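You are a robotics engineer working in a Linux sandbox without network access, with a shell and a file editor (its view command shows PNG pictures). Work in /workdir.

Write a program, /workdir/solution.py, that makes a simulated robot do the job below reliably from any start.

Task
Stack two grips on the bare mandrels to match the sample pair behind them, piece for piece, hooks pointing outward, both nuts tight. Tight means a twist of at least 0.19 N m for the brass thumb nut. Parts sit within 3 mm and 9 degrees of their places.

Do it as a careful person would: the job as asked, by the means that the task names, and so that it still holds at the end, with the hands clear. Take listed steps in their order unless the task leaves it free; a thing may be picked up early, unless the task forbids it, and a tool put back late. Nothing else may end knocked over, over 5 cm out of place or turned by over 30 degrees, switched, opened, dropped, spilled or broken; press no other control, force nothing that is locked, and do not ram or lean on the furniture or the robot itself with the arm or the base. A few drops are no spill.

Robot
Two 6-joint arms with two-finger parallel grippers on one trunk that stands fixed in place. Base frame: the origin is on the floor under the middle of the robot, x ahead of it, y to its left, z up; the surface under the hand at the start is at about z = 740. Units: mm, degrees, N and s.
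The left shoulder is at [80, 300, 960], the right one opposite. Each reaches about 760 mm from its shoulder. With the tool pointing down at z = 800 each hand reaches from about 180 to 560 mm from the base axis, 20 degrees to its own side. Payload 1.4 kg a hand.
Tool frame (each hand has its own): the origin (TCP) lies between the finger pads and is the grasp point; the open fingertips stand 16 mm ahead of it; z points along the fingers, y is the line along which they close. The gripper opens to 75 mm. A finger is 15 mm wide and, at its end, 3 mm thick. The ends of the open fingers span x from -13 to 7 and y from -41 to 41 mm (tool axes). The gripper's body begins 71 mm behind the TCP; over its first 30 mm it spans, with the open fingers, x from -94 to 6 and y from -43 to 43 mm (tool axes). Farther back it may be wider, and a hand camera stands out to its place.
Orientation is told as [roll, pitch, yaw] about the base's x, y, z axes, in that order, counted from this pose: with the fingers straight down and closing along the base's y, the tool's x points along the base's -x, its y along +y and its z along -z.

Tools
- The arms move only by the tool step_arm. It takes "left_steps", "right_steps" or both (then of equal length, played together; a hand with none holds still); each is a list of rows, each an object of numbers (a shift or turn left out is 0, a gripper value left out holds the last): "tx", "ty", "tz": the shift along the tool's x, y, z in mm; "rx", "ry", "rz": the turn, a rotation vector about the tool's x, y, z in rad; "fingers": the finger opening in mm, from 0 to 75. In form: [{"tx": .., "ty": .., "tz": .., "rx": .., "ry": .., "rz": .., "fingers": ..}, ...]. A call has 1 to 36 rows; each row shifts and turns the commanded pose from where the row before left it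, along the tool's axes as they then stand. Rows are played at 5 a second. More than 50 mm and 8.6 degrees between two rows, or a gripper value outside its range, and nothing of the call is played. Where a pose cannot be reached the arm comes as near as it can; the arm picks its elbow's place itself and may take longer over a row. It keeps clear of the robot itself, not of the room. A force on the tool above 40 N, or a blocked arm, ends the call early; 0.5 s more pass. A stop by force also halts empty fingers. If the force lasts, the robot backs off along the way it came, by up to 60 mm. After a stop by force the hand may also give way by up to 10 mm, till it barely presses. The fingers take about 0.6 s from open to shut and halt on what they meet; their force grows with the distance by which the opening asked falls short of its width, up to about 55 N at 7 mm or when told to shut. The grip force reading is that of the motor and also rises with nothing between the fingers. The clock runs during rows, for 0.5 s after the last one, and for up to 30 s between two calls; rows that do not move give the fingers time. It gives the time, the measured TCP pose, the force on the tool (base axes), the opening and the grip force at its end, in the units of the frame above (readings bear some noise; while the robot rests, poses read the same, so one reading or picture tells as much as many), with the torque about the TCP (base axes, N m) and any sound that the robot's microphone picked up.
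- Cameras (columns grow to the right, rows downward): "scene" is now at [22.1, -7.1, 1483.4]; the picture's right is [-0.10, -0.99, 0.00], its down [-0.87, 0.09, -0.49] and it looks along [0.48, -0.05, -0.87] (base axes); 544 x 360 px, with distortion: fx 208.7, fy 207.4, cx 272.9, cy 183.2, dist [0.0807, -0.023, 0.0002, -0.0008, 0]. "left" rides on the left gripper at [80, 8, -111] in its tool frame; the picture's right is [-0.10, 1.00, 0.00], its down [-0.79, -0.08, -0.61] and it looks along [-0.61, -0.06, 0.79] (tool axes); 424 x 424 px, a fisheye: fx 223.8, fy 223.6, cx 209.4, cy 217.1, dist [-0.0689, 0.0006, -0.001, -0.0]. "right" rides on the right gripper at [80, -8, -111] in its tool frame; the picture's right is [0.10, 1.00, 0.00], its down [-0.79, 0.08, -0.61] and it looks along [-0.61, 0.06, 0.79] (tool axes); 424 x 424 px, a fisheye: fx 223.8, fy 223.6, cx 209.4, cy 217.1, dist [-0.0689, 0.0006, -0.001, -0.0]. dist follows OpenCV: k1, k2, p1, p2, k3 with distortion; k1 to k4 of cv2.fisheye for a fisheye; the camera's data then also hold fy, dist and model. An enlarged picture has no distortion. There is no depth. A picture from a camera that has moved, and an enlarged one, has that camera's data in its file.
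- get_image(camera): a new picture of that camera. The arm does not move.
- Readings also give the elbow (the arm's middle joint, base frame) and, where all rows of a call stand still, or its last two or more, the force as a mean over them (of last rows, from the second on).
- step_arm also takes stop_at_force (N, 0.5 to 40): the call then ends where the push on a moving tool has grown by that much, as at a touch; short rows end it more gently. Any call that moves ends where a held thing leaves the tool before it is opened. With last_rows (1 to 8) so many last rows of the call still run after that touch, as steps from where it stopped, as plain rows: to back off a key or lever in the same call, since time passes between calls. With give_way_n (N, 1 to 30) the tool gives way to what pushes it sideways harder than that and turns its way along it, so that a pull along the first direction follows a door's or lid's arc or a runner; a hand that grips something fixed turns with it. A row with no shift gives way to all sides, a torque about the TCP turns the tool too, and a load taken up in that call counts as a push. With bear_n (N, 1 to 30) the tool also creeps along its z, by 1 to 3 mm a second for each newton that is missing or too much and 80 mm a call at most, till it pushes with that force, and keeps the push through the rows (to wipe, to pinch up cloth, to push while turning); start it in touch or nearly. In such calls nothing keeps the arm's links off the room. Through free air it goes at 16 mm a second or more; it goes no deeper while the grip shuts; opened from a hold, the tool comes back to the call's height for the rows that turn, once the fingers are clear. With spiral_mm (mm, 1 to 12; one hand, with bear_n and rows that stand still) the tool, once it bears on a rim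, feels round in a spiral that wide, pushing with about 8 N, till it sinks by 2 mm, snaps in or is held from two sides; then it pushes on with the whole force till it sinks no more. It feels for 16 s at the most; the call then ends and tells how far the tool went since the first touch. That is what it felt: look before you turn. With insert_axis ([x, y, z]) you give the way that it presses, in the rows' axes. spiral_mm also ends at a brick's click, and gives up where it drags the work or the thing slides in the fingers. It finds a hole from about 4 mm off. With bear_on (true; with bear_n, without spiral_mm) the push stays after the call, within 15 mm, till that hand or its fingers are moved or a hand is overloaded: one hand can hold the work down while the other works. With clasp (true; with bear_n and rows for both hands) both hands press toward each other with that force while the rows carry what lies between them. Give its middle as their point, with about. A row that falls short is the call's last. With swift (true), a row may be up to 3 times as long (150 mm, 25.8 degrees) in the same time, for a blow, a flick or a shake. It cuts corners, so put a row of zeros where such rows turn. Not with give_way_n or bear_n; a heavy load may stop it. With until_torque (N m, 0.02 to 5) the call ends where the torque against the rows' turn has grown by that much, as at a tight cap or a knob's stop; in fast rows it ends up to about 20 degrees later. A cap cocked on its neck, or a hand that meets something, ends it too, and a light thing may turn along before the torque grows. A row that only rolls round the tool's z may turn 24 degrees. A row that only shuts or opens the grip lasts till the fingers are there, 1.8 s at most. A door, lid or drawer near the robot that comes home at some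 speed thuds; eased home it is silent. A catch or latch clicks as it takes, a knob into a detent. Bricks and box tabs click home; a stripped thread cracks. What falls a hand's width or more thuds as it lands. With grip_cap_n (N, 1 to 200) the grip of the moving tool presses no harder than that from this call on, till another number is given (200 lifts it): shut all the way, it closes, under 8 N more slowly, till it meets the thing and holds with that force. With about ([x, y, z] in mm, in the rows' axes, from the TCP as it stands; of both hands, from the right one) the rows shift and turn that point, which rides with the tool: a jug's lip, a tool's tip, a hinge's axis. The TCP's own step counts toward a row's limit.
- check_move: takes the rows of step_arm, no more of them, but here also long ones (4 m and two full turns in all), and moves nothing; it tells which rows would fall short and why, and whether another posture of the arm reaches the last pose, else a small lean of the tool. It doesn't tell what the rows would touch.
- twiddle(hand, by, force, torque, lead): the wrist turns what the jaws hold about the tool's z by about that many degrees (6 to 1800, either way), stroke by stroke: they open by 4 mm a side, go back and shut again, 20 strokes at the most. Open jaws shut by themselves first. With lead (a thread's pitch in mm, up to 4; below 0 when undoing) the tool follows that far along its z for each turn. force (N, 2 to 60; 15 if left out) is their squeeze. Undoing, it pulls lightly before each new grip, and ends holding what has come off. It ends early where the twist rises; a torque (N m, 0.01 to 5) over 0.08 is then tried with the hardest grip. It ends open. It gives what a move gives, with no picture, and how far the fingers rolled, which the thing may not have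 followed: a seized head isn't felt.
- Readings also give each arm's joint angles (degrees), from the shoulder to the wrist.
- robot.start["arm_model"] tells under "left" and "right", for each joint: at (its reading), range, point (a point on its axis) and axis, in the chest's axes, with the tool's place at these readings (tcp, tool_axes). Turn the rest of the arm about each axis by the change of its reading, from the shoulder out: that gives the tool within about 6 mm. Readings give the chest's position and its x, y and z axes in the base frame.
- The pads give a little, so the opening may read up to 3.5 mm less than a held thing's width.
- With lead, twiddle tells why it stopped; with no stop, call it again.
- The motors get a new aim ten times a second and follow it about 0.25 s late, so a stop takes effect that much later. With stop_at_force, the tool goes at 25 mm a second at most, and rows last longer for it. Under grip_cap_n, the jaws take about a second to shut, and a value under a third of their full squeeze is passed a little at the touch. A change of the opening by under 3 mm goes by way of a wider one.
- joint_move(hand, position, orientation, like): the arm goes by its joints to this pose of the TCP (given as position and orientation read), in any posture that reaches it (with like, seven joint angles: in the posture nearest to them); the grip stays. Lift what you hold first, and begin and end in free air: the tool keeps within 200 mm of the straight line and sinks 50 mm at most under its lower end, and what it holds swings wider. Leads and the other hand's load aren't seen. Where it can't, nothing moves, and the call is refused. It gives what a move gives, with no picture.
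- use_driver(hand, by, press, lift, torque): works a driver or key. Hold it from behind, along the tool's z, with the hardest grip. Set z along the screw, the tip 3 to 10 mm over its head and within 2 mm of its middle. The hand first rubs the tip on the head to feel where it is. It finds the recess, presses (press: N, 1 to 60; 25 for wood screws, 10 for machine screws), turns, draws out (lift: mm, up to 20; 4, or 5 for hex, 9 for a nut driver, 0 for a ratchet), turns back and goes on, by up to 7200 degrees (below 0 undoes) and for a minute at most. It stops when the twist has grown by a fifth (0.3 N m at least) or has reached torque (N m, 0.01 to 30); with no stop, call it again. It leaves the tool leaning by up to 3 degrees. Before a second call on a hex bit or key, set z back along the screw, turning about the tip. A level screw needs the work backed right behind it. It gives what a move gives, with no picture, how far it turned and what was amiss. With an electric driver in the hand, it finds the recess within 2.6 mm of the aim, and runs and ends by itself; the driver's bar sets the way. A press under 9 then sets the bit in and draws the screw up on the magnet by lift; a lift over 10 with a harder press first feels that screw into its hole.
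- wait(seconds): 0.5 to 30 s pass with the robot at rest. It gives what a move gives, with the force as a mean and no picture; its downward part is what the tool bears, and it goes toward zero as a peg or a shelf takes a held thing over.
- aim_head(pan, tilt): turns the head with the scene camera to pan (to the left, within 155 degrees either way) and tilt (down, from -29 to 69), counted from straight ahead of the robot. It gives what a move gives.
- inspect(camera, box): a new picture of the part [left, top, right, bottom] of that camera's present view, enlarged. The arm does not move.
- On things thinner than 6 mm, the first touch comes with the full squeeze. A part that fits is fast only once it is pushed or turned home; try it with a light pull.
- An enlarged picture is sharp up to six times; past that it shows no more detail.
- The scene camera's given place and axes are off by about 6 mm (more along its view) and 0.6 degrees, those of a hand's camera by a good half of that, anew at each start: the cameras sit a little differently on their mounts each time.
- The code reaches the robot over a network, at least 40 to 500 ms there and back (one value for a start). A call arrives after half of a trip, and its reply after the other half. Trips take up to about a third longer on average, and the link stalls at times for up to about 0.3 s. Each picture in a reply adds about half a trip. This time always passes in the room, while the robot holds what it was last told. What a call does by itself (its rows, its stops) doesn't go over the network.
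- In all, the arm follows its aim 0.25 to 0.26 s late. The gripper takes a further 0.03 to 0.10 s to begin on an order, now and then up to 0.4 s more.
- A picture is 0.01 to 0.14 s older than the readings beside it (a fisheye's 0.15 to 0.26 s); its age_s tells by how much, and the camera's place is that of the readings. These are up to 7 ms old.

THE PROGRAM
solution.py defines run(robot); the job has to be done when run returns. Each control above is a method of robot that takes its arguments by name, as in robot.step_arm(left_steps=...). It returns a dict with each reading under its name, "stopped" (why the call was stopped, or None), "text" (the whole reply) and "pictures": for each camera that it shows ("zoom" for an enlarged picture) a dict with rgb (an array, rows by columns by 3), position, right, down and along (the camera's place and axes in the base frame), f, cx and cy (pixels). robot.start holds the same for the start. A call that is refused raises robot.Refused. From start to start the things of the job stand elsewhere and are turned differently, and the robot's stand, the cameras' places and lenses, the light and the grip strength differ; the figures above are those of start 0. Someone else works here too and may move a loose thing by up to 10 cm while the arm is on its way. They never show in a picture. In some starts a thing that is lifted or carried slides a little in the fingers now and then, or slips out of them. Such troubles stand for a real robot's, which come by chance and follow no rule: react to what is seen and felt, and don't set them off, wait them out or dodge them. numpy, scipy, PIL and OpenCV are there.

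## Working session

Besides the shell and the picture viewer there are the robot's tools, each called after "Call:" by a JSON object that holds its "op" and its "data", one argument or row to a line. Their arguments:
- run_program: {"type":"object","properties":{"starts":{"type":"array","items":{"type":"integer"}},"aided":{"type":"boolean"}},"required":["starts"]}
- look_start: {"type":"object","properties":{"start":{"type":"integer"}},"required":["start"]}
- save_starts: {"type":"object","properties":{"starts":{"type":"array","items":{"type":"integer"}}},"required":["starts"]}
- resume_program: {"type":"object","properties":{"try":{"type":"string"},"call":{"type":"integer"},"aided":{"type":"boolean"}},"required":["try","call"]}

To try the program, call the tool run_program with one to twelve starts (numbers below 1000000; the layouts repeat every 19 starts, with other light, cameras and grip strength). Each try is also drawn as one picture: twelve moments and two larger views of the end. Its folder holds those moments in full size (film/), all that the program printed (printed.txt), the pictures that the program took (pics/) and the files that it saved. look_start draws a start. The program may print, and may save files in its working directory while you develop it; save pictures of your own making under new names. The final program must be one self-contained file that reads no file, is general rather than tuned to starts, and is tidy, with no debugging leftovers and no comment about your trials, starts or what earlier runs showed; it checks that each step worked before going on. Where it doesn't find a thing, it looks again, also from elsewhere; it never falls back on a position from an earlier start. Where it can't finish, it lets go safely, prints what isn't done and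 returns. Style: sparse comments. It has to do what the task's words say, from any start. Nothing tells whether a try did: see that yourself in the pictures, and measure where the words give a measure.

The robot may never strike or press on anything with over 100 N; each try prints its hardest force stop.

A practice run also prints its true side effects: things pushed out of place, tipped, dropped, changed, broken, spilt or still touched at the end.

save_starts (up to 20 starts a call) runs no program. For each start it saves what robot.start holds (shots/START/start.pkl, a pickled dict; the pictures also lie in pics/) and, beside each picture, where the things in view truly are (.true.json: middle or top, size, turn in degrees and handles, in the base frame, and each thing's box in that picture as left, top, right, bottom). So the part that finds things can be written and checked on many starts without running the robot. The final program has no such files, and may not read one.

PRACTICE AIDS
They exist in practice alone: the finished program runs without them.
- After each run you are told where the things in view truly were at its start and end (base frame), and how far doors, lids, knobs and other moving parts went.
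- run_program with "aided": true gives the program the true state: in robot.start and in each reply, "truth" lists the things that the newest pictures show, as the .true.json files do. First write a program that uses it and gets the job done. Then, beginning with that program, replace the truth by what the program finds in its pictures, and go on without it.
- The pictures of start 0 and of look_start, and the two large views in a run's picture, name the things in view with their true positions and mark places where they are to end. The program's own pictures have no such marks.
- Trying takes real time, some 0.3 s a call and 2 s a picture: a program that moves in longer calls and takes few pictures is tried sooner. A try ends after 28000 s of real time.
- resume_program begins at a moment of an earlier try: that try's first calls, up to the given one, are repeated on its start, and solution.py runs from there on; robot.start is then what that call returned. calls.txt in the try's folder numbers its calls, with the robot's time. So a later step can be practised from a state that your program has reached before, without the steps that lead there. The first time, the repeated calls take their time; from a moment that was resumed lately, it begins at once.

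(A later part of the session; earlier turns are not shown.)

```bash
cd /workdir && cat src/e_things.py src/a_geom.py src/c_shape.py
```

```text
# ------------------------------------------------------------- the loose parts

# Mean and spread of a top face's brightness, redness and yellowness against the bench top, as logarithms.
TINTS = {
    "brass": ((-0.40, 0.12, 0.70), (0.45, 0.08, 0.14)),
    "steel": ((-0.05, -0.15, -0.18), (0.28, 0.06, 0.06)),
    "black": ((-0.70, -0.06, -0.11), (0.20, 0.06, 0.06)),
    "white": ((0.50, -0.15, -0.16), (0.12, 0.06, 0.06)),
    "red": ((-0.35, 0.87, -0.04), (0.20, 0.16, 0.08)),
    "dark": ((-0.40, 0.18, -0.05), (0.15, 0.05, 0.05)),
    "pale": ((0.31, -0.03, 0.09), (0.11, 0.06, 0.05)),
}
BARE = ((0.0, 0.0, 0.0), (0.08, 0.03, 0.03))
FLANKS = {
    "brass": ((-0.90, 0.26, 1.00), (0.35, 0.10, 0.25)),
    "steel": ((-0.65, 0.02, 0.03), (0.25, 0.05, 0.05)),
    "black": ((-0.90, -0.02, -0.02), (0.20, 0.06, 0.06)),
    "white": ((0.40, -0.08, -0.07), (0.20, 0.05, 0.05)),
    "red": ((-0.45, 0.80, 0.02), (0.20, 0.20, 0.10)),
    "dark": ((-0.60, 0.20, -0.02), (0.20, 0.05, 0.05)),
    "pale": ((0.10, 0.07, 0.16), (0.22, 0.05, 0.05)),
}
KINDS = [("brass", "ferrule"), ("steel", "ferrule"), ("brass", "ring"), ("black", "ring"), ("white", "ring"),
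         ("red", "ring"), ("dark", "long block"), ("pale", "short block"), ("dark", "pommel"), ("pale", "pommel"),
         ("brass", "nut")]
NUT = ("brass", "nut")


class Thing:
    """A loose part; it is `sure` if there is no doubt about how it rests."""

    def __init__(self, kind, T, merit=0.0, score=0.0):
        self.kind, self.T, self.merit, self.score = kind, T, merit, score
        self.tint, self.shape = kind
        self.body, self.name = SHAPES[self.shape], " ".join(kind)
        self.checked, self.sure = None, False

    @property
    def middle(self):
        return apply(self.T, self.body.points.mean(0))

    @property
    def upright(self):
        return tilt_of(self.T) < 1

    def near(self, other, distance):
        return np.linalg.norm((self.middle - other.middle)[:2]) < distance

    def lay(self, T, fixed):
        """Take a pose: right way up if the ends are alike, on its ground, and level if it nearly is."""
        if self.shape != "pommel" and T[2, 2] < -0.5:
            T = T @ pose(rot("x", 180), self.body.height * UP)
        if tilt_of(T) < 9:
            self.T = at(*T[:2, 3], ground_at(fixed, T[:3, 3]), yaw_of(T))
        else:
            foot = min(apply(T, self.body.points), key=lambda p: p[2])
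            ground = ground_at(fixed, foot) if foot[2] > TABLE_Z + PLATE_H / 2 else TABLE_Z
            self.T = shifted(T, np.clip(ground - foot[2], -6, 12) * UP)
        return self


class Stack:
    """A mandrel, the kinds that belong on it from the foot up, and how many of them are on."""

    def __init__(self, plate, side, kinds, count=0):
        self.side, self.kinds, self.count = side, kinds, count
        self.foot = plate @ at(y=SIDES[side] * MANDREL_Y, yaw=90 * SIDES[side])
        self.nut_gap, self.tight = 0.0, False

    def seat(self, k):
        return sum(SHAPES[shape].height for _, shape in self.kinds[:k])

    def piece(self, k):
        return SHAPES[self.kinds[k][1]], self.foot @ at(z=self.seat(k) + self.nut_gap * (self.kinds[k] == NUT))

    def pieces(self, finished=False):
        return [self.piece(k) for k in range(len(self.kinds) if finished else self.count)]

    @property
    def wanted(self):
        return self.kinds[self.count:]


def tint_of(colour, bench):
    d = np.log(colour + 5.0) - np.log(bench + 5.0)
    return np.stack([d.mean(-1), d[..., 0] - d[..., 1], d[..., 1] - d[..., 2]], -1)


def face_tint(view, shape, T):
    """The tint of a part's upper side against the bench round it."""
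    body = SHAPES[shape]
    face = apply(T, disc(body.height, 7.5) if shape == "nut" else oval(body.height, -12, 12, 9.5))
    if tilt_of(T) > 30:
        points = apply(T, body.points)
        face = 0.4 * points.mean(0) + 0.6 * points[points[:, 2] > points[:, 2].mean()]
    face = view.colours(face)
    bench = view.colours(np.vstack([disc(TABLE_Z, r) for r in (36, 48, 60)]) + T[:3, 3] * [1, 1, 0])
    if not len(face) or not len(bench) or np.mean(misfit(tint_of(bench, np.median(bench, 0)), BARE) < 25) < 0.6:
        return np.full(3, 9.0)
    return tint_of(np.median(face, 0), np.median(bench, 0))


def misfit(tint, model, shade=0.0):
    """How ill a tint suits a model; `shade` allows for the part's being darker by about that much."""
    dark = np.array([shade, 0, 0])
    return (((tint - model[0] + dark) / np.hypot(model[1], dark)) ** 2).sum(-1)


def lies_over(outline, fixed, p, margin=0.0):
    """Whether a point is over the given part of one of the plates."""
    middle, half = outline.points[:, :2].mean(0), np.ptp(outline.points[:, :2], axis=0) / 2 + margin
    return any(np.all(np.abs(apply(inv(T), p)[:2] - middle) < half) for body, T in fixed if body is PLATE)


def ground_at(fixed, p):
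    return TABLE_Z + PLATE_H * lies_over(PLATE, fixed, p)


def odd_spots(view, fixed):
    """Pixels at which something stands out from the bench top, the plainest first."""
    small = cv2.resize(view.rgb, None, fx=0.25, fy=0.25, interpolation=cv2.INTER_AREA).astype(np.uint8)
    bench = cv2.resize(cv2.medianBlur(small, 35), view.rgb.shape[1::-1]).astype(np.float32)
    odd = np.minimum(np.linalg.norm(tint_of(view.smooth, bench) / np.float32([0.13, 0.04, 0.045]), axis=2), 4)
    for body, T in fixed:
        for piece in body.pieces:
            if apply(inv(view.C) @ T, piece)[:, 2].min() > 5:
                hull = cv2.convexHull(view.pixels(apply(T, piece)).astype(np.int32))
                cv2.fillConvexPoly(odd, hull, 0)
                cv2.polylines(odd, [hull], True, 0, 5)
    scale = view.scale(view.on_plane([view.lens.cx, view.lens.cy], TABLE_Z))
    odd = cv2.GaussianBlur(odd, (0, 0), 5 * scale)
    peaks = (odd >= cv2.dilate(odd, np.ones((int(16 * scale),) * 2, np.uint8)) - 1e-3) & (odd > 1.5)
    peaks = cv2.connectedComponentsWithStats(peaks.astype(np.uint8))[3][1:]
    return sorted(peaks, key=lambda uv: -odd[round(uv[1]), round(uv[0])])


def fits_near(view, uv, shape, fixed, fallen):
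    """Fits of a shape that stands, or else lies fallen, near a pixel."""
    body, p = SHAPES[shape], view.on_plane(uv, TABLE_Z + PLATE_H)
    grounds = {ground_at(fixed, p + d) for d in disc(0, 20, 6)}
    for down, ground in itertools.product(FALLEN[shape] if fallen else [STANDING], grounds):
        rest = resting(body, down)
        centre = apply(rest, body.points).mean(0)
        middle = view.on_plane(uv, ground + 1.2 * centre[2])
        turn = 360 if shape == "pommel" or fallen and down[2] else 1 if (shape, fallen) == ("nut", False) else 180
        poses = [at(*middle[:2], ground, yaw) @ at(*-centre[:2]) @ rest for yaw in range(0, turn, 15)]
        reach = (26 if shape == "pommel" else 18) * view.scale(middle)
        for T in search(view, body, poses, reach, 2, 2 if fallen else 3, True):
            if ground_at(fixed, apply(T, body.points.mean(0))) == ground or fallen and ground == TABLE_Z:
                yield refine([view], body, T, (5, 5, 1.5, 6, 6, 10) if fallen else (5, 5, 0.1, 0.1, 0.1, 10),
                             (3, 2, 1.3, 1))


def identify(view, uv, fixed, kinds, fallen):
    """For each of the kinds, the part that best explains the edges and the tint near a pixel."""
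    guesses = []
    for lying in (False, True)[:1 + fallen]:
        if lying and any(guess.score > 0.62 for guess in guesses):
            break
        for shape in dict.fromkeys(kind[1] for kind in kinds):
            for fit in fits_near(view, uv, shape, fixed, lying):
                tint = face_tint(view, shape, fit.T)
                label = tint[0] > -0.3 and lies_over(LABEL, fixed, apply(fit.T, SHAPES[shape].points.mean(0)), 7)
                if fit.score > 0.3 and misfit(tint, BARE) > 5:
                    merit, shade = fit.merit * (1 - 0.15 * lying) - 21 * label, view.shade + 0.1 * lying
                    guesses += [Thing(kind, fit.T, merit - 1.5 * misfit(tint, TINTS[kind[0]], shade), fit.score)
                                for kind in kinds if kind[1] == shape]
    best = {guess.kind: guess for guess in sorted(guesses, key=lambda t: t.merit)}
    return sorted((guess.lay(guess.T, fixed) for guess in best.values()), key=lambda t: -t.merit)


def find_things(view, fixed, kinds, fallen, on_plates=False):
    """The loose parts in an enlarged picture, each as a list of guesses; `fixed` are the other bodies."""
    view, found = view.behind(fixed), []
    for uv in odd_spots(view, [(body, T) for body, T in fixed if body is not PLATE or not on_plates])[:45]:
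        p = view.on_plane(uv, ground_at(fixed, view.on_plane(uv, TABLE_Z + PLATE_H + 4)) + 8)
        near = min(math.hypot(p[0] - 60, p[1] - 300 * s) for s in (1, -1))
        clear = view.behind([(g[0].body, g[0].T) for g in found], 3).visible(apply(inv(view.C), [p]), 8)[0]
        if clear and near < 850 and p[0] > 190:
            guesses = identify(view, uv, fixed, kinds, fallen)
            if guesses and guesses[0].merit > 4:
                found.append(guesses)
    return found


def sort_out(sightings, wanted):
    """One thing for each place, with the kinds shared out so that they match the wanted ones."""
    places = []
    for guesses in sorted(sightings, key=lambda g: -g[0].merit):
        if not any(guesses[0].near(g[0], 26) for g in places):
            places.append(guesses)
    things = [g[0] for g in places]
    worth = np.array([[max([t.merit - g[0].merit + 10 + 0.01 * t.merit for t in g if t.kind == kind] + [0])
                       for kind in wanted] for g in places]).reshape(len(places), len(wanted))
    for i, k in zip(*optimize.linear_sum_assignment(-worth)):
        if worth[i, k] > 0:
            things[i] = next(t for t in places[i] if t.kind == wanted[k])
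    return things


def read_stack(view, foot):
    """The kinds in a finished grip from the foot up, and how badly they explain its colours."""
    bench = np.median(view.colours(np.vstack([disc(TABLE_Z, r) for r in (90, 100)]) + foot[:3, 3] * [1, 1, 0]), 0)
    flank = np.array([[[-14, y, z] for y in range(-7, 8, 2)] for z in np.arange(-3, TIP_Z) + 0.5])
    tints = tint_of(np.median(view.sample(view.pixels(apply(foot, flank))), 1), bench)
    sums = {name: np.r_[0, np.cumsum(np.minimum(misfit(tints, model), 16))] for name, model in FLANKS.items()}
    readings = []
    for first in range(7):
        ways = {0: (0.0, [])}
        for z in range(0, int(THREAD_Z), 4):
            for kind in KINDS[:-1] if z in ways else []:
                top = z + int(SHAPES[kind[1]].height)
                if top <= TIP_Z - 12:
                    cost = ways[z][0] + 10 + sums[kind[0]][first + top] - sums[kind[0]][first + z]
                    ways[top] = min(ways.get(top, (np.inf,)), (cost, ways[z][1] + [kind]))
        readings += [(cost / top, kinds + [NUT]) for top, (cost, kinds) in ways.items() if top > THREAD_Z]
    return min(readings)[::-1]
import collections
import copy
import functools
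import heapq
import itertools
import math

import cv2
import numpy as np
from scipy import ndimage, optimize, spatial
from scipy.spatial.transform import Rotation

SIDES = {"left": 1.0, "right": -1.0}
UP = np.array([0.0, 0.0, 1.0])
DOWN_TOOL = np.diag([-1.0, 1.0, -1.0])


# ---------------------------------------------------------------- geometry

def rot(axis, deg):
    c, s = math.cos(math.radians(deg)), math.sin(math.radians(deg))
    if axis == "x":
        return np.array([[1, 0, 0], [0, c, -s], [0, s, c]])
    if axis == "y":
        return np.array([[c, 0, s], [0, 1, 0], [-s, 0, c]])
    return np.array([[c, -s, 0], [s, c, 0], [0, 0, 1]])


def expm(v):
    return cv2.Rodrigues(np.asarray(v, float).reshape(3, 1))[0]


def logm(R):
    return Rotation.from_matrix(R).as_rotvec()


def pose(R=None, p=(0, 0, 0)):
    T = np.eye(4)
    if R is not None:
        T[:3, :3] = R
    T[:3, 3] = p
    return T


def squared(R):
    u, _, vt = np.linalg.svd(R)
    return u @ vt


def inv(T):
    return pose(T[:3, :3].T, -T[:3, :3].T @ T[:3, 3])


def apply(T, pts):
    return np.asarray(pts, float) @ T[:3, :3].T + T[:3, 3]


def shifted(T, d):
    return pose(T[:3, :3], T[:3, 3] + d)


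def unit(v):
    v = np.asarray(v, float)
    return v / (np.linalg.norm(v, axis=-1, keepdims=True) + 1e-12)


def wrap(a, period=360.0):
    return (a + period / 2) % period - period / 2


def angle_between(Ra, Rb):
    return math.degrees(np.linalg.norm(logm(Ra.T @ Rb)))


def alike(A, B, distance, angle):
    return np.linalg.norm((A - B)[:3, 3]) < distance and angle_between(A[:3, :3], B[:3, :3]) < angle


def yaw_of(T):
    return math.degrees(math.atan2(T[1, 0], T[0, 0]))


def heading_of(T):
    """The level direction square to a pose's y axis."""
    return math.degrees(math.atan2(-T[0, 1], T[1, 1]))


def tilt_of(T):
    return math.degrees(math.acos(np.clip(T[2, 2], -1, 1)))


def tool_axes(heading, lean=0.0):
    """Fingers down, then leant by `lean` toward `heading`; they close across the heading."""
    return rot("z", heading) @ rot("y", -lean) @ DOWN_TOOL


# -------------------------------------------------------------- kinematics

UPPER, FORE, WRIST = 264.0, math.hypot(60.0, 245.0), 74.0
FORE_BEND = math.degrees(math.atan2(60.0, 245.0))
HAND = np.array([44.0, 0.0, 166.3])
Q_LOW = np.array([-148.0, -38.0, 2.0, -88.0, 2.0, -118.0])
Q_HIGH = np.array([173.0, 118.0, 165.0, 88.0, 178.0, 118.0])


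def chain(side, q):
    """Tool pose, and a point and the axis of each of the six joints."""
    s = -SIDES[side]
    p0 = np.array([60.0, -300.0 * s, 960.0])
    R = rot("z", s * q[0])
    across = R[:, 1]
    p1 = p0 + 20.0 * R[:, 0]
    R = R @ rot("y", q[1])
    p2 = p1 + UPPER * R[:, 2]
    R = R @ rot("y", q[2])
    p3 = p2 + R @ [-60.0, 0.0, 245.0]
    R = R @ rot("y", q[3])
    p4 = p3 + WRIST * R[:, 2]
    a4 = s * R[:, 0]
    R = R @ rot("x", s * (q[4] - 90.0)) @ rot("z", s * q[5])
    return (pose(R, p4 + R @ HAND), np.array([p0, p1, p2, p3, p4, p4]),
            np.array([s * UP, across, across, across, a4, s * R[:, 2]]))


def joints_for(side, T):
    """Joint angles for a tool pose, elbow up, and the arm's spare length in mm."""
    s = -SIDES[side]
    R = T[:3, :3]
    w = T[:3, 3] - R @ HAND - [60.0, -300.0 * s, 960.0]
    turn = math.degrees(math.atan2(w[1], w[0]))
    L = rot("z", -turn) @ R
    swing = -math.degrees(math.asin(max(-1.0, min(1.0, L[1, 2]))))
    pitch = math.degrees(math.atan2(L[0, 2], L[2, 2])) % 360.0
    roll = math.degrees(math.atan2(L[1, 0], L[1, 1]))
    r = math.hypot(w[0], w[1]) - 20.0 - WRIST * math.sin(math.radians(pitch))
    h = w[2] - WRIST * math.cos(math.radians(pitch))
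    d = math.hypot(r, h)
    bend = math.acos(max(-1.0, min(1.0, (d * d - UPPER ** 2 - FORE ** 2) / (2 * UPPER * FORE))))
    lift = math.degrees(math.atan2(r, h) - math.atan2(FORE * math.sin(bend), UPPER + FORE * math.cos(bend)))
    elbow = math.degrees(bend) + FORE_BEND
    return np.array([s * turn, lift, elbow, pitch - lift - elbow, 90.0 + s * swing, s * roll]), UPPER + FORE - d


def wrist_room(q):
    """How much farther the wrist bends; that is the less, the more the arm is stretched."""
    return 79 + 0.2 * (q[2] - q[1]) - q[3]


def reach_margin(side, T):
    """Distance to the nearest limit, in degrees of a joint or mm of stretch."""
    q, spare = joints_for(side, T)
    return min(spare, (q - Q_LOW).min(), (Q_HIGH - q).min(), wrist_room(q))


# ------------------------------------------------------------------ shapes

def oval(z, back, front, half, power=2.35, n=40):
    u = (np.arange(n) + 0.5) * 2 * np.pi / n
    x, y = (np.sign(v) * np.abs(v) ** (2 / power) for v in (np.cos(u), np.sin(u)))
    return np.c_[(front + back) / 2 + x * (front - back) / 2, y * half, np.full(n, float(z))]


def oblong(z, a, b):
    return np.array([[a, b, z], [-a, b, z], [-a, -b, z], [a, -b, z]], float)


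def along_edges(A, B, gap):
    """Points about `gap` apart on the segments A-B, their directions and their shares of length."""
    if not len(A):
        return np.zeros((0, 3)), np.zeros((0, 3)), np.zeros(0)
    length = np.linalg.norm(B - A, axis=1)
    n = np.maximum(1, np.round(length / gap)).astype(int)
    i = np.repeat(np.arange(len(A)), n)
    t = (np.arange(n.sum()) - np.repeat(np.cumsum(n) - n, n) + 0.5) / n[i]
    return A[i] + (B - A)[i] * t[:, None], unit(B - A)[i], length[i] / n[i] / gap


def hull_planes(points):
    planes = spatial.ConvexHull(np.reshape(points, (-1, 3))).equations
    return np.unique(planes.round(3), axis=0)


def hidden_by(planes, P, eye, grow=0.0):
    """Whether a convex body, grown by `grow`, lies between the points and the eye."""
    at = P @ planes[:, :3].T + planes[:, 3] - grow
    slope = (eye - P) @ planes[:, :3].T
    t = -at / np.where(np.abs(slope) < 1e-9, 1e-9, slope)
    enter = np.maximum(np.where(slope < 0, t, 0.0).max(1), 0.0)
    return enter < np.minimum(np.where(slope >= 0, t, 1.0).min(1), 1.0)


class Solid:
    """A body lofted through rings of points, with sharp rims and flat markings on its ends."""

    def __init__(self, rings, marks=(), rims=True, gap=2.0, cuts=(), floor=True):
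        self.V = V = np.array(rings, float)
        self.next = np.roll(V, -1, 1)
        self.normal = np.cross(self.next[:-1] - V[1:], self.next[1:] - V[:-1])
        self.middle = (V[:-1] + V[1:] + self.next[:-1] + self.next[1:]) / 4
        self.marks, self.rims, self.gap, self.floor = marks, rims, gap, floor
        bounds = [0, *cuts, len(V) - 1]
        self.pieces = [V[a:b + 1].reshape(-1, 3) for a, b in zip(bounds, bounds[1:])]
        self.hulls = [hull_planes(p) for p in self.pieces]
        self.points = V.reshape(-1, 3)
        self.height = self.points[:, 2].max()

    def hides(self, P, eye, grow=0.0):
        return np.any([hidden_by(h, P, eye, grow) for h in self.hulls], axis=0)

    def edges(self, eye):
        V = self.V
        side = np.einsum("kjd,kjd->kj", self.normal, eye - self.middle) > 0
        below, above = eye[2] < V[0, 0, 2], eye[2] > V[-1, 0, 2]
        n = V.shape[1]
        facing = np.vstack([np.full(n, below), side, np.full(n, above)])
        level = facing[:-1] != facing[1:]
        if self.rims:
            level[0] |= below
            level[-1] |= above
        level[0] &= self.floor
        upright = side != np.roll(side, 1, 1)
        A, B = [V[level], V[:-1][upright]], [self.next[level], V[1:][upright]]
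        P, D, W = along_edges(np.vstack(A), np.vstack(B), self.gap)
        if len(self.hulls) > 1:
            keep = ~self.hides(P, eye, -0.8)
            P, D, W = P[keep], D[keep], W[keep]
        for mark in self.marks:
            if above if mark[0, 2] > V[0, 0, 2] else below:
                p, d, w = along_edges(mark, np.roll(mark, -1, 0), self.gap / 2)
                P, D, W = np.vstack([P, p]), np.vstack([D, d]), np.r_[W, w]
        return P, D, W


class Outline:
    """A flat polygon, seen from above."""

    def __init__(self, corners, gap=3.0):
        self.found = along_edges(corners, np.roll(corners, -1, 0), gap)
        self.points, self.pieces, self.hulls = corners, [], []

    def edges(self, eye):
        return self.found

    def hides(self, P, eye, grow=0.0):
        return np.zeros(len(P), bool)


class Group:
    """Placed bodies that hide each other."""

    def __init__(self, members):
        self.members = list(members)
        self.points = np.vstack([apply(T, b.points) for b, T in self.members])

    def edges(self, eye):
        parts = []
        for k, (body, T) in enumerate(self.members):
            P, D, W = body.edges(apply(inv(T), eye))
            parts.append((apply(T, P), D @ T[:3, :3].T, W, np.full(len(P), k)))
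        P, D, W, owner = (np.concatenate(a) for a in zip(*parts))
        keep = np.ones(len(P), bool)
        for k, (body, T) in enumerate(self.members):
            ask = keep & (owner != k)
            keep[ask] = ~body.hides(apply(inv(T), P[ask]), apply(inv(T), eye), -0.3)
        return P[keep], D[keep], W[keep]


def slotted(levels, **options):
    height = levels[-1][0]
    return Solid([oval(*level) for level in levels], [oblong(0, 6.5, 3.5), oblong(height, 6.5, 3.5)], **options)


def barrel(height, swell):
    t = np.linspace(0, 1, 7 if swell else 2)
    return slotted([(height * a, -18 - g, 18 + g, 14 + g) for a, g in zip(t, swell * np.sin(np.pi * t))])


def disc(z, radius, n=24):
    return oval(z, -radius, radius, radius, 2.0, n)


# A part's origin is the middle of its slot on the underside; x runs along the slot, toward the hook.
SHAPES = {
    "ring": barrel(8, 0),
    "ferrule": barrel(16, 0),
    "short block": barrel(28, 1),
    "long block": barrel(40, 2),
    "pommel": slotted([(0, -18, 18, 14), (6, -18, 19, 14), (12, -18, 24, 14.5), (18, -18, 36, 15), (24, -18, 43, 15),
                       (29, -17.5, 40, 14.5), (32, -16, 30, 13)], rims=False, cuts=(2,)),
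    "nut": Solid([disc(z, r, 40) for z, r in ((0, 11.2), (1.5, 12.55), (10.5, 12.55), (12, 11.05))],
                 [disc(0, 3.3, 16), disc(12, 3.3, 16)], gap=1.5),
}

# What may point down, in a part's own axes, when it has fallen over or leans on something.
STANDING = (0, 0, -1)
FALLEN = {shape: [(0, -1, 0), (-1, 0, 0)] for shape in SHAPES}
FALLEN["nut"] = [(0, -1, 0), (0, -0.5, -0.87)]
FALLEN["pommel"] += [(0, 1, 0), (0, 0, 1), (0.67, 0, -0.74)]
for flat in ("ring", "ferrule"):
    FALLEN[flat] += [tuple(rot("z", a) @ [0.44, 0, -0.9]) for a in (0, 45, 90, 135)]


def resting(body, down):
    """The pose of a body that rests over the origin with the given one of its directions pointing down."""
    axis = np.cross(down, -UP)
    angle = math.atan2(np.linalg.norm(axis), -down[2])
    R = expm(angle * unit(axis if axis.any() else [0, 1, 0]))
    return pose(R, -UP * (body.points @ R[2]).min())
```

```bash
cd /workdir && cat lg.sh summ.py smoke.py; ls; ls -d runs/* 2>/dev/null | tail -3; ls -d */ 
```

```text
#!/bin/bash
# lg.sh run start from to [all]
awk -v a=$3 -v b=$4 '$1+0>=a && $1+0<=b' runs/$1_start$2/log.txt | { if [ -z "$5" ]; then grep -v -E " play | corr "; else cat; fi; } | sed -E 's/ Q .*//; s/ +/ /g; s/\[ /[/g; s/^ ?([0-9]+) [0-9.]+/\1/; s/array//g; s/; the commanded.*//' | cut -c1-${W:-120}
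import sys,glob,re,collections
for d in sorted(glob.glob('runs/%s_start*'%sys.argv[1])):
    if len(sys.argv)>2 and d.split('start')[1] not in sys.argv[2:]: continue
    L=open(d+'/log.txt').read().splitlines()
    c=lambda p:sum(p in l for l in L)
    print('==',d[5:],'picks',c('PICK'),'puts',c('PUT'),'thread',c('THREAD'),'miss',c('MISS'),'stuck',c('sunk False'),'strokes',c('stroke'),'drag',c('DRAG'),'|',L[-1][:80])
    seen=collections.OrderedDict()
    for l in L:
        if 'TROUBLE' in l or 'CRASH' in l or ('!!' in l and 'torque' not in l) or 'threaded False' in l or re.match(r'\w*Error',l):
            seen.setdefault(l[12:].strip()[:110],[]).append(l[:4].strip())
    for k,v in seen.items(): print('    ',k,'@',','.join(v[:6]),'x%d'%len(v) if len(v)>6 else '')
import pickle,runpy,os,glob,ast,builtins,sys
src=open('/workdir/solution.py').read(); tree=ast.parse(src)
os.makedirs('/tmp/smoke',exist_ok=True); os.chdir('/tmp/smoke')
g=runpy.run_path('/workdir/solution.py')
bound={n.id for n in ast.walk(tree) if isinstance(n,ast.Name) and not isinstance(n.ctx,ast.Load)}|{n.arg for n in ast.walk(tree) if isinstance(n,ast.arg)}|{n.name for n in ast.walk(tree) if isinstance(n,(ast.FunctionDef,ast.ExceptHandler))}
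print('undefined:',{n.id for n in ast.walk(tree) if isinstance(n,ast.Name)}-bound-set(g)-set(dir(builtins)))
attrs={n.attr for n in ast.walk(tree) if isinstance(n,ast.Attribute) and isinstance(n.value,ast.Name) and n.value.id in('self','arm','bench','hand','stack','thing') and isinstance(n.ctx,ast.Load)}
known={n.attr for n in ast.walk(tree) if isinstance(n,ast.Attribute) and not isinstance(n.ctx,ast.Load)}|{n.name for n in ast.walk(tree) if isinstance(n,ast.FunctionDef)}|bound
print('unknown attrs:',attrs-known)
class Done(BaseException): pass
class R:
    class Refused(Exception): pass
    start=pickle.load(open(sorted(glob.glob('/workdir/shots/*/start.pkl'))[0],'rb')); n=0
    def __getattr__(s,name):
        def f(**k):
            R.n+=1
            if R.n>5: raise Done
            return dict(s.start,stopped=None,pictures=dict(s.start['pictures'],zoom=s.start['pictures'].get(k.get('camera'))))
        return f
try: g['run'](R())
except Done: print('smoke ok')
if os.path.exists('log.txt'): print(open('log.txt').read()[-600:])
__pycache__
cams005.pkl
col.pkl
dev.py
ed.py
fake.py
fing.pkl
fing2.pkl
k0.py
k1.py
k10.py
k11.py
k12.py
k13.py
k14.py
k15.py
k16.py
k17.py
k18.py
k19.py
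k2.py
k20.py
k21.py
k22.py
k23.py
k24.py
k25.py
k26.py
k27.py
k28.py
k29.py
k3.py
k30.py
k31.py
k32.py
k4.py
k40.py
k41.py
k42.py
k43.py
k44.py
k45.py
k46.py
k47.py
k48.py
k49.py
k5.py
k50.py
k51.py
k52.py
k53.py
k54.py
k55.py
k6.py
k7.py
k8.py
k9.py
lg.sh
mk.sh
mont.py
old
pics
runs
shots
smoke.py
solution.py
src
start0
summ.py
v
runs/033_start61
runs/033_start62
runs/033_start63
__pycache__/
old/
pics/
runs/
shots/
src/
start0/
v/
```

```bash
cd /workdir && grep -n -E "d020[5-9]|d021[0-9]|MISS|THREAD" runs/033_start60/log.txt | cut -c1-200 | sed -n '1,200p' | grep -A40 -B3 d0207 | head -60; cat dev.py | head -50; python3 mont.py v/m.png 4 0.9 runs/033_start60/d020{6,7,8,9}.jpg runs/033_start60/d021{0,1,2,3}.jpg
```

```text
1097: 717 1369.6    held 0.63 moved [ 0.1 -0.7  1.3 -0.3 -0.2 -0.7] d0205
1098: 717 1369.6 THREAD brass ring left
1100: 720 1376.2    held 0.71 moved [ 0.6  0.4  1.3 -0.2 -0.1 -0.1] d0206
1101: 721 1376.2    fixture True 0.36 off [ 1.5  3.7 -4.2  1.   0.  -0.6] ['d0207', 'd0208']
1105: 723 1380.0    held 0.70 moved [ 0.3  0.7 -0.3  0.  -0.4  0.2] d0209
1106: 724 1380.0    fixture True 0.31 off [ 0.4  3.2 -3.8  0.6 -0.  -0.6] ['d0210', 'd0211']
1117: 729 1388.6    MISS [ 3.  -0.9]
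1121: 731 1389.8    held 0.69 moved [ 0.2 -0.4  0.1  0.  -0.1  0. ] d0212
1122: 732 1389.8    fixture True 0.33 off [ 0.3  3.2 -4.   0.6 -0.1  0.2] ['d0213', 'd0214']
1133: 737 1398.0    MISS [1.7 2. ]
1137: 739 1399.4    held 0.70 moved [ 0.3  0.2  0.1  0.  -0.1 -0.2] d0215
1138: 740 1399.4    fixture True 0.33 off [ 0.8  1.8 -2.5  0.6 -0.1  0. ] ['d0216', 'd0217']
1143: 742 1405.2    MISS [1.8 0.5]
1147: 744 1406.3    held 0.71 moved [ 0.2  0.3 -0.3  0.  -0.3 -0.1] d0218
1148: 745 1406.3    fixture True 0.33 off [ 0.2  1.6 -2.6  0.5  0.1 -0.1] ['d0219', 'd0220']
1161: 751 1416.2    MISS [1.2 0.4]
1175: 758 1424.9    MISS [ 3.3 -3.9]
1185: 763 1432.0    MISS [ 4.1 -3.1]
1195: 768 1439.4    MISS [ 1.2 -4.2]
1207: 774 1447.5    MISS [ 1.5 -3.7]
1225: 783 1458.9    MISS [ 1.9 -3.7]
1235: 788 1466.0    MISS [ 2.  -2.5]
1267: 808 1507.9 THREAD brass ring left
1313: 836 1558.4 THREAD brass nut left
import glob, json, sys, pickle
for f in sorted(glob.glob('/workdir/src/[a-w]_*.py')): exec(compile(open(f).read(),f,'exec'))
exec(open('/workdir/src/x_base.py').read())
from mont import mont
np.set_printoptions(precision=2,suppress=True,linewidth=200)
def loadpic(fn):
    p=json.load(open(fn.replace('.png','.json'))); p['rgb']=cv2.imread(fn)[:,:,::-1].copy(); return p
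def bgr(a): return np.ascontiguousarray(a[:,:,::-1])
def rectify(pic,C,O,ex,ey,w,h,res):
    u,v=np.meshgrid((np.arange(int(w/res))+.5)*res-w/2,(np.arange(int(h/res))+.5)*res-h/2)
    X=np.asarray(O,float)+u[...,None]*np.asarray(ex,float)+v[...,None]*np.asarray(ey,float)
    uv=Lens(pic).project(apply(inv(C),X)).astype(np.float32)
    return bgr(cv2.remap(pic['rgb'],uv[...,0],uv[...,1],cv2.INTER_CUBIC))
def grid(im,res,step):
    h,w=im.shape[:2]; o=im.copy()
    for k in range(-40,41):
        x=int(round(w/2+k*step/res)); y=int(round(h/2+k*step/res))
        cv2.line(o,(x,0),(x,h),(255,255,0) if k else (0,0,255),1); cv2.line(o,(0,y),(w,y),(255,255,0) if k else (0,0,255),1)
    return cv2.addWeighted(im,.75,o,.25,0)
def draw(view,items,scale=1,gamma=1):
    im=bgr((255*(view.rgb/255)**gamma).astype(np.uint8)); im=cv2.resize(im,None,fx=scale,fy=scale,interpolation=cv2.INTER_CUBIC)
    for it in items:
        col=it[2] if len(it)>2 else (0,255,0)
        for u in view.outline(it[0],it[1])[1]:
            x,y=np.round((u+.5)*scale-.5).astype(int); im[y:y+1+(scale>1),x:x+1+(scale>1)]=col
    return im
def shape_of(name):
    return 'nut' if 'nut' in name else 'pommel' if 'pommel' in name else 'ferrule' if 'ferrule' in name else 'long block' if 'dark grip' in name else 'short block' if 'pale grip' in name else 'ring'
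def true_pose(t,hook=12.5):
    T=pose(rot('z',t['yaw']),t['centre'])
    return T@pose(None,[-hook if 'pommel' in t['name'] else 0,0,-t['size'][2]/2])
def fit_params(build,par,sig,obs,psig,iters=6,widths=(3,2,1.5,1.2,1,1),verbose=True):
    """build(par,k)->body ; obs = list of [views,T]; joint fit of shape parameters and poses"""
    names=list(par); x0=np.array([par[n] for n in names],float); x=x0.copy(); sg=np.array([sig.get(n,1.) for n in names]); anchors=[o[1] for o in obs]
    for it in range(iters):
        H=np.diag(1/sg**2); g=-(x-x0)/sg**2; wd=widths[min(it,len(widths)-1)]; sc=[]
        for k,o in enumerate(obs):
            b=build(dict(zip(names,x)),k); f=refine(o[0],b,o[1],psig,widths=(wd,wd),anchor=anchors[k]); o[1]=T=f.T; sc.append(f.score)
            bs=[build(dict(zip(names,x+0.05*e)),k) for e in np.eye(len(x))]
            Js=[];Jp=[];G=[];Ws=[]
            for v in o[0]:
                P,uv,n,W=v.outline(b,T); gap,st=v.edge_offsets(uv,n,wd)
                Jp.append(np.stack([((v.pixels(apply(moved(T,.01*e),P))-uv)*n).sum(1)/.01 for e in np.eye(6)],1))
                cols=[]
                for b2 in bs:
                    P2,u2,n2,_=v.outline(b2,T); d,i=spatial.cKDTree(P2).query(P)
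                    cols.append(np.where((d<.6)&(abs((n2[i]*n).sum(1))>.995),((u2[i]-uv)*n).sum(1)/.05,0).clip(-40,40))
                Js.append(np.stack(cols,1)); G.append(gap); Ws.append(W*st**2/(1+(gap/wd)**2)**2)
            Js,Jp,G,Ws=map(np.concatenate,(Js,Jp,G,Ws)); pr=np.diag(1/np.array(psig,float)**2)
            A=Jp.T@(Jp*Ws[:,None])+pr; B=Jp.T@(Js*Ws[:,None]); gp=Jp.T@(Ws*G)-pr@offset(anchors[k],T)
```

View /workdir/v/m.png

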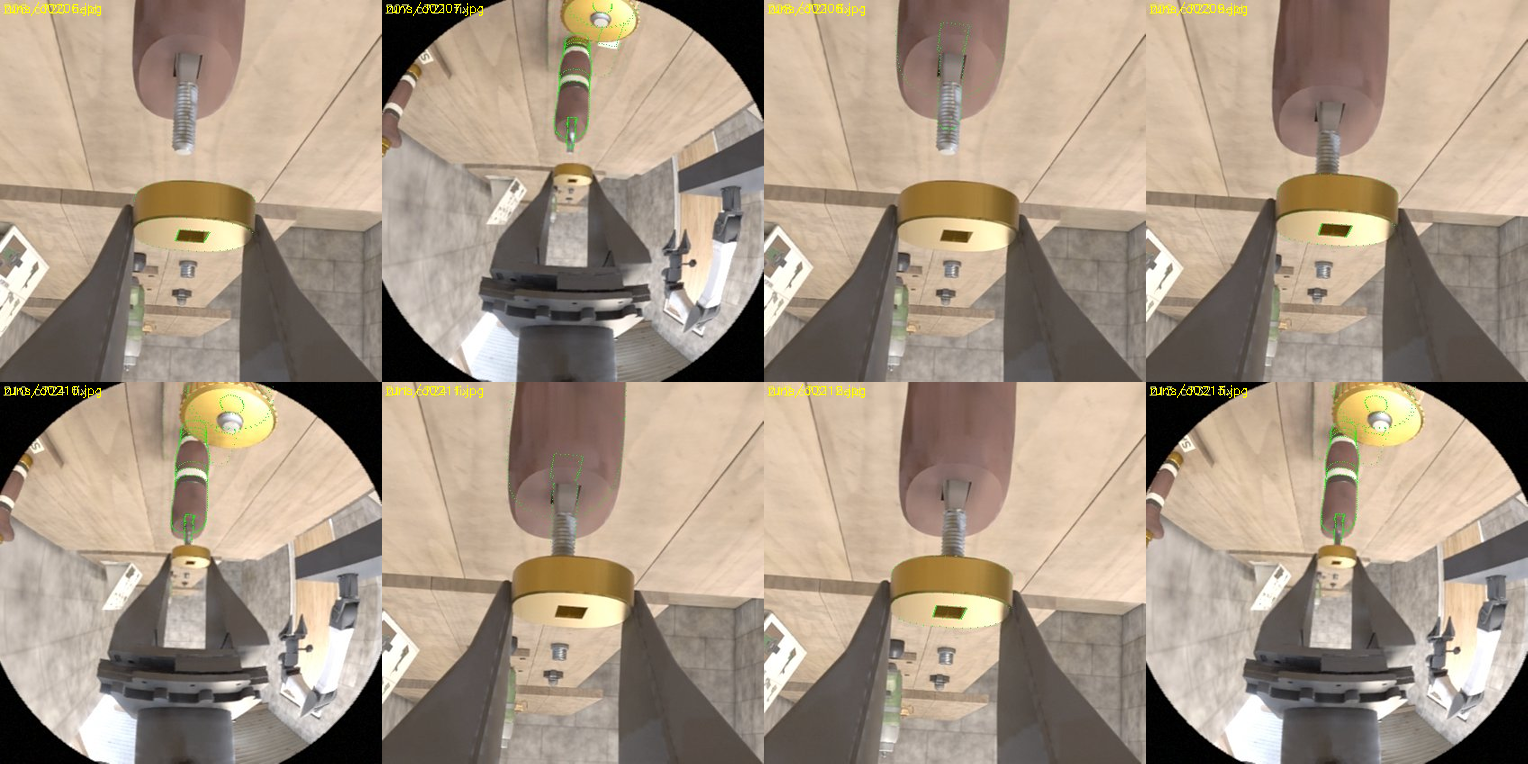

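```bash
cd /workdir && export OMP_NUM_THREADS=1 && sed -n 50,90p dev.py; ls runs/033_start60/pics | grep -E "^0?72[0-4]"; ls runs/033_start60 | grep -E "^k07[12]"; grep -h "fixture" runs/033_start*/log.txt | awk '{print $5}' | sort -n | awk '{a[NR]=$1} END{for(i=1;i<=20;i++) printf "%s ", a[int(NR*i/100)+1]; print NR, a[int(NR/2)]}'; for s in 56 57 58 59 60 61 62 63; do echo $s $(grep -h " fixture " runs/033_start$s/log.txt | awk '$5<0.45{printf "%s:%s ", $1,$5}' | cut -c1-200); done
```

```text
            A=Jp.T@(Jp*Ws[:,None])+pr; B=Jp.T@(Js*Ws[:,None]); gp=Jp.T@(Ws*G)-pr@offset(anchors[k],T)
            H+=Js.T@(Js*Ws[:,None])-B.T@np.linalg.solve(A,B); g+=Js.T@(Ws*G)-B.T@np.linalg.solve(A,gp)
        x=x+np.linalg.solve(H,g)
    if verbose: print(' '.join('%s=%.2f(%.2f)'%a for a in zip(names,x,np.sqrt(np.diag(np.linalg.inv(H))))),'score %.3f'%np.mean(sc))
    return dict(zip(names,x))
def make(cls,d): o=cls.__new__(cls); o.__dict__.update(d); return o
def unv(d):
    rgb=cv2.imdecode(d['png'],1).astype(np.float32)
    return make(View,dict(lens=make(Lens,d['lens']),C=d['C'],rgb=rgb,smooth=cv2.GaussianBlur(rgb,(0,0),.8),maps={},screens=d['screens']))
def unb(d):
    B=Bench(None); B.plate,B.sample=d['plate'],d['sample']; B.stacks=[make(Stack,s) for s in d['stacks']]; B.samples=[make(Stack,s) for s in d['samples']]; B.things=[Thing(*t) for t in d['things']]; return B
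def crop(view,p,r=45,size=200,items=()):
    uv=view.pixels(np.array(p,float)); k=r*view.scale(np.array(p,float)); s=size/2/k
    M=np.array([[s,0,size/2-s*uv[0]],[0,s,size/2-s*uv[1]]]); im=cv2.warpAffine(bgr((255*(view.rgb/255)**.75).astype(np.uint8)),M,(size,size),flags=cv2.INTER_CUBIC)
    for it in items:
        for u in view.outline(it[0],it[1])[1]:
            cv2.circle(im,tuple(np.round(M@[*u,1]).astype(int).tolist()),0,it[2] if len(it)>2 else (0,255,0),1)
    return im
def label(im,t): cv2.putText(im,t,(2,11),0,.38,(0,0,0),2); cv2.putText(im,t,(2,11),0,.38,(0,255,255),1); return im
k0717_held.pkl
k0720_held.pkl
k0723_held.pkl
0.33 0.33 0.36 0.38 0.40 0.40 0.42 0.44 0.44 0.45 0.46 0.47 0.47 0.47 0.48 0.48 0.48 0.49 0.49 0.49 363 0.54
56
57 17:0.40 19:0.37 21:0.39 320:0.44
58 630:0.38
59 70:0.43 76:0.43
60 165:0.40 373:0.42 721:0.36 724:0.31 732:0.33 740:0.33 745:0.33 754:0.32 761:0.34 766:0.33 771:0.34 777:0.33 786:0.33
61 21:0.36 315:0.44
62 114:0.38 117:0.44 125:0.40 134:0.40 140:0.40 165:0.42 188:0.38 191:0.40 301:0.43 304:0.42 803:0.44
63
```

```bash
cd /workdir && ls runs/033_start60/pics | wc -l; ls runs/033_start60/pics | tail -5; sed -n 715,727p runs/033_start60/calls.txt | cut -c1-160; grep -n "STEP" runs/033_start60/log.txt | tail -7 | cut -c1-100; sed -n 1097,1106p runs/033_start60/log.txt | cut -c1-260
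```

```text
454
901_right.png
912_zoom.json
912_zoom.png
917_left.json
917_left.png
715 1367.8 s step_arm
716 1369.6 s step_arm
717 1369.8 s inspect
718 1371.0 s joint_move
719 1376.2 s step_arm
720 1376.4 s inspect
721 1376.9 s get_image
722 1380.0 s step_arm
723 1380.2 s inspect
724 1380.7 s get_image
725 1384.1 s step_arm
726 1385.0 s step_arm
727 1386.0 s step_arm
961: 630 1195.0 STEP real 1058 [5, 8]
1003: 656 1242.4 STEP real 1094 [6, 8]
1035: 677 1291.4 STEP real 1127 [6, 8]
1075: 702 1340.1 STEP real 1171 [7, 8]
1250: 795 1478.3 STEP real 1327 [7, 8]
1290: 821 1529.0 STEP real 1375 [8, 8]
1344: 853 1584.5 STEP real 1428 [9, 8]
 717 1369.6    held 0.63 moved [ 0.1 -0.7  1.3 -0.3 -0.2 -0.7] d0205
 717 1369.6 THREAD brass ring left
 719 1376.2       play r 21 T [479.4 102.  935.3] lag [-0.4 -3.2 -8. ] [-0.6  0.5 -0.4] F [-5.9 -4.3 -3.7] Mz 0.01 w 27.1 Q 37.43 53.94 40.96 49.80 55.67 -40.36 37.58 54.61 38.23 51.20 55.36 -40.49
 720 1376.2    held 0.71 moved [ 0.6  0.4  1.3 -0.2 -0.1 -0.1] d0206
 721 1376.2    fixture True 0.36 off [ 1.5  3.7 -4.2  1.   0.  -0.6] ['d0207', 'd0208']
 721 1376.2    aside [0. 0.]
 722 1380.0       play r 2 T [479.9 103.4 920.6] lag [-0.9 -0.8 -0.2] [-0.5  0.3 -0.2] F [2.5 2.  0.4] Mz -0.04 w 27.1 Q 37.30 55.44 41.71 48.24 55.14 -40.92 37.22 55.17 42.47 47.26 54.79 -41.00
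 722 1380.0       corr [-0.7 -1.4 -7.1]
 723 1380.0    held 0.70 moved [ 0.3  0.7 -0.3  0.  -0.4  0.2] d0209
 724 1380.0    fixture True 0.31 off [ 0.4  3.2 -3.8  0.6 -0.  -0.6] ['d0210', 'd0211']
```

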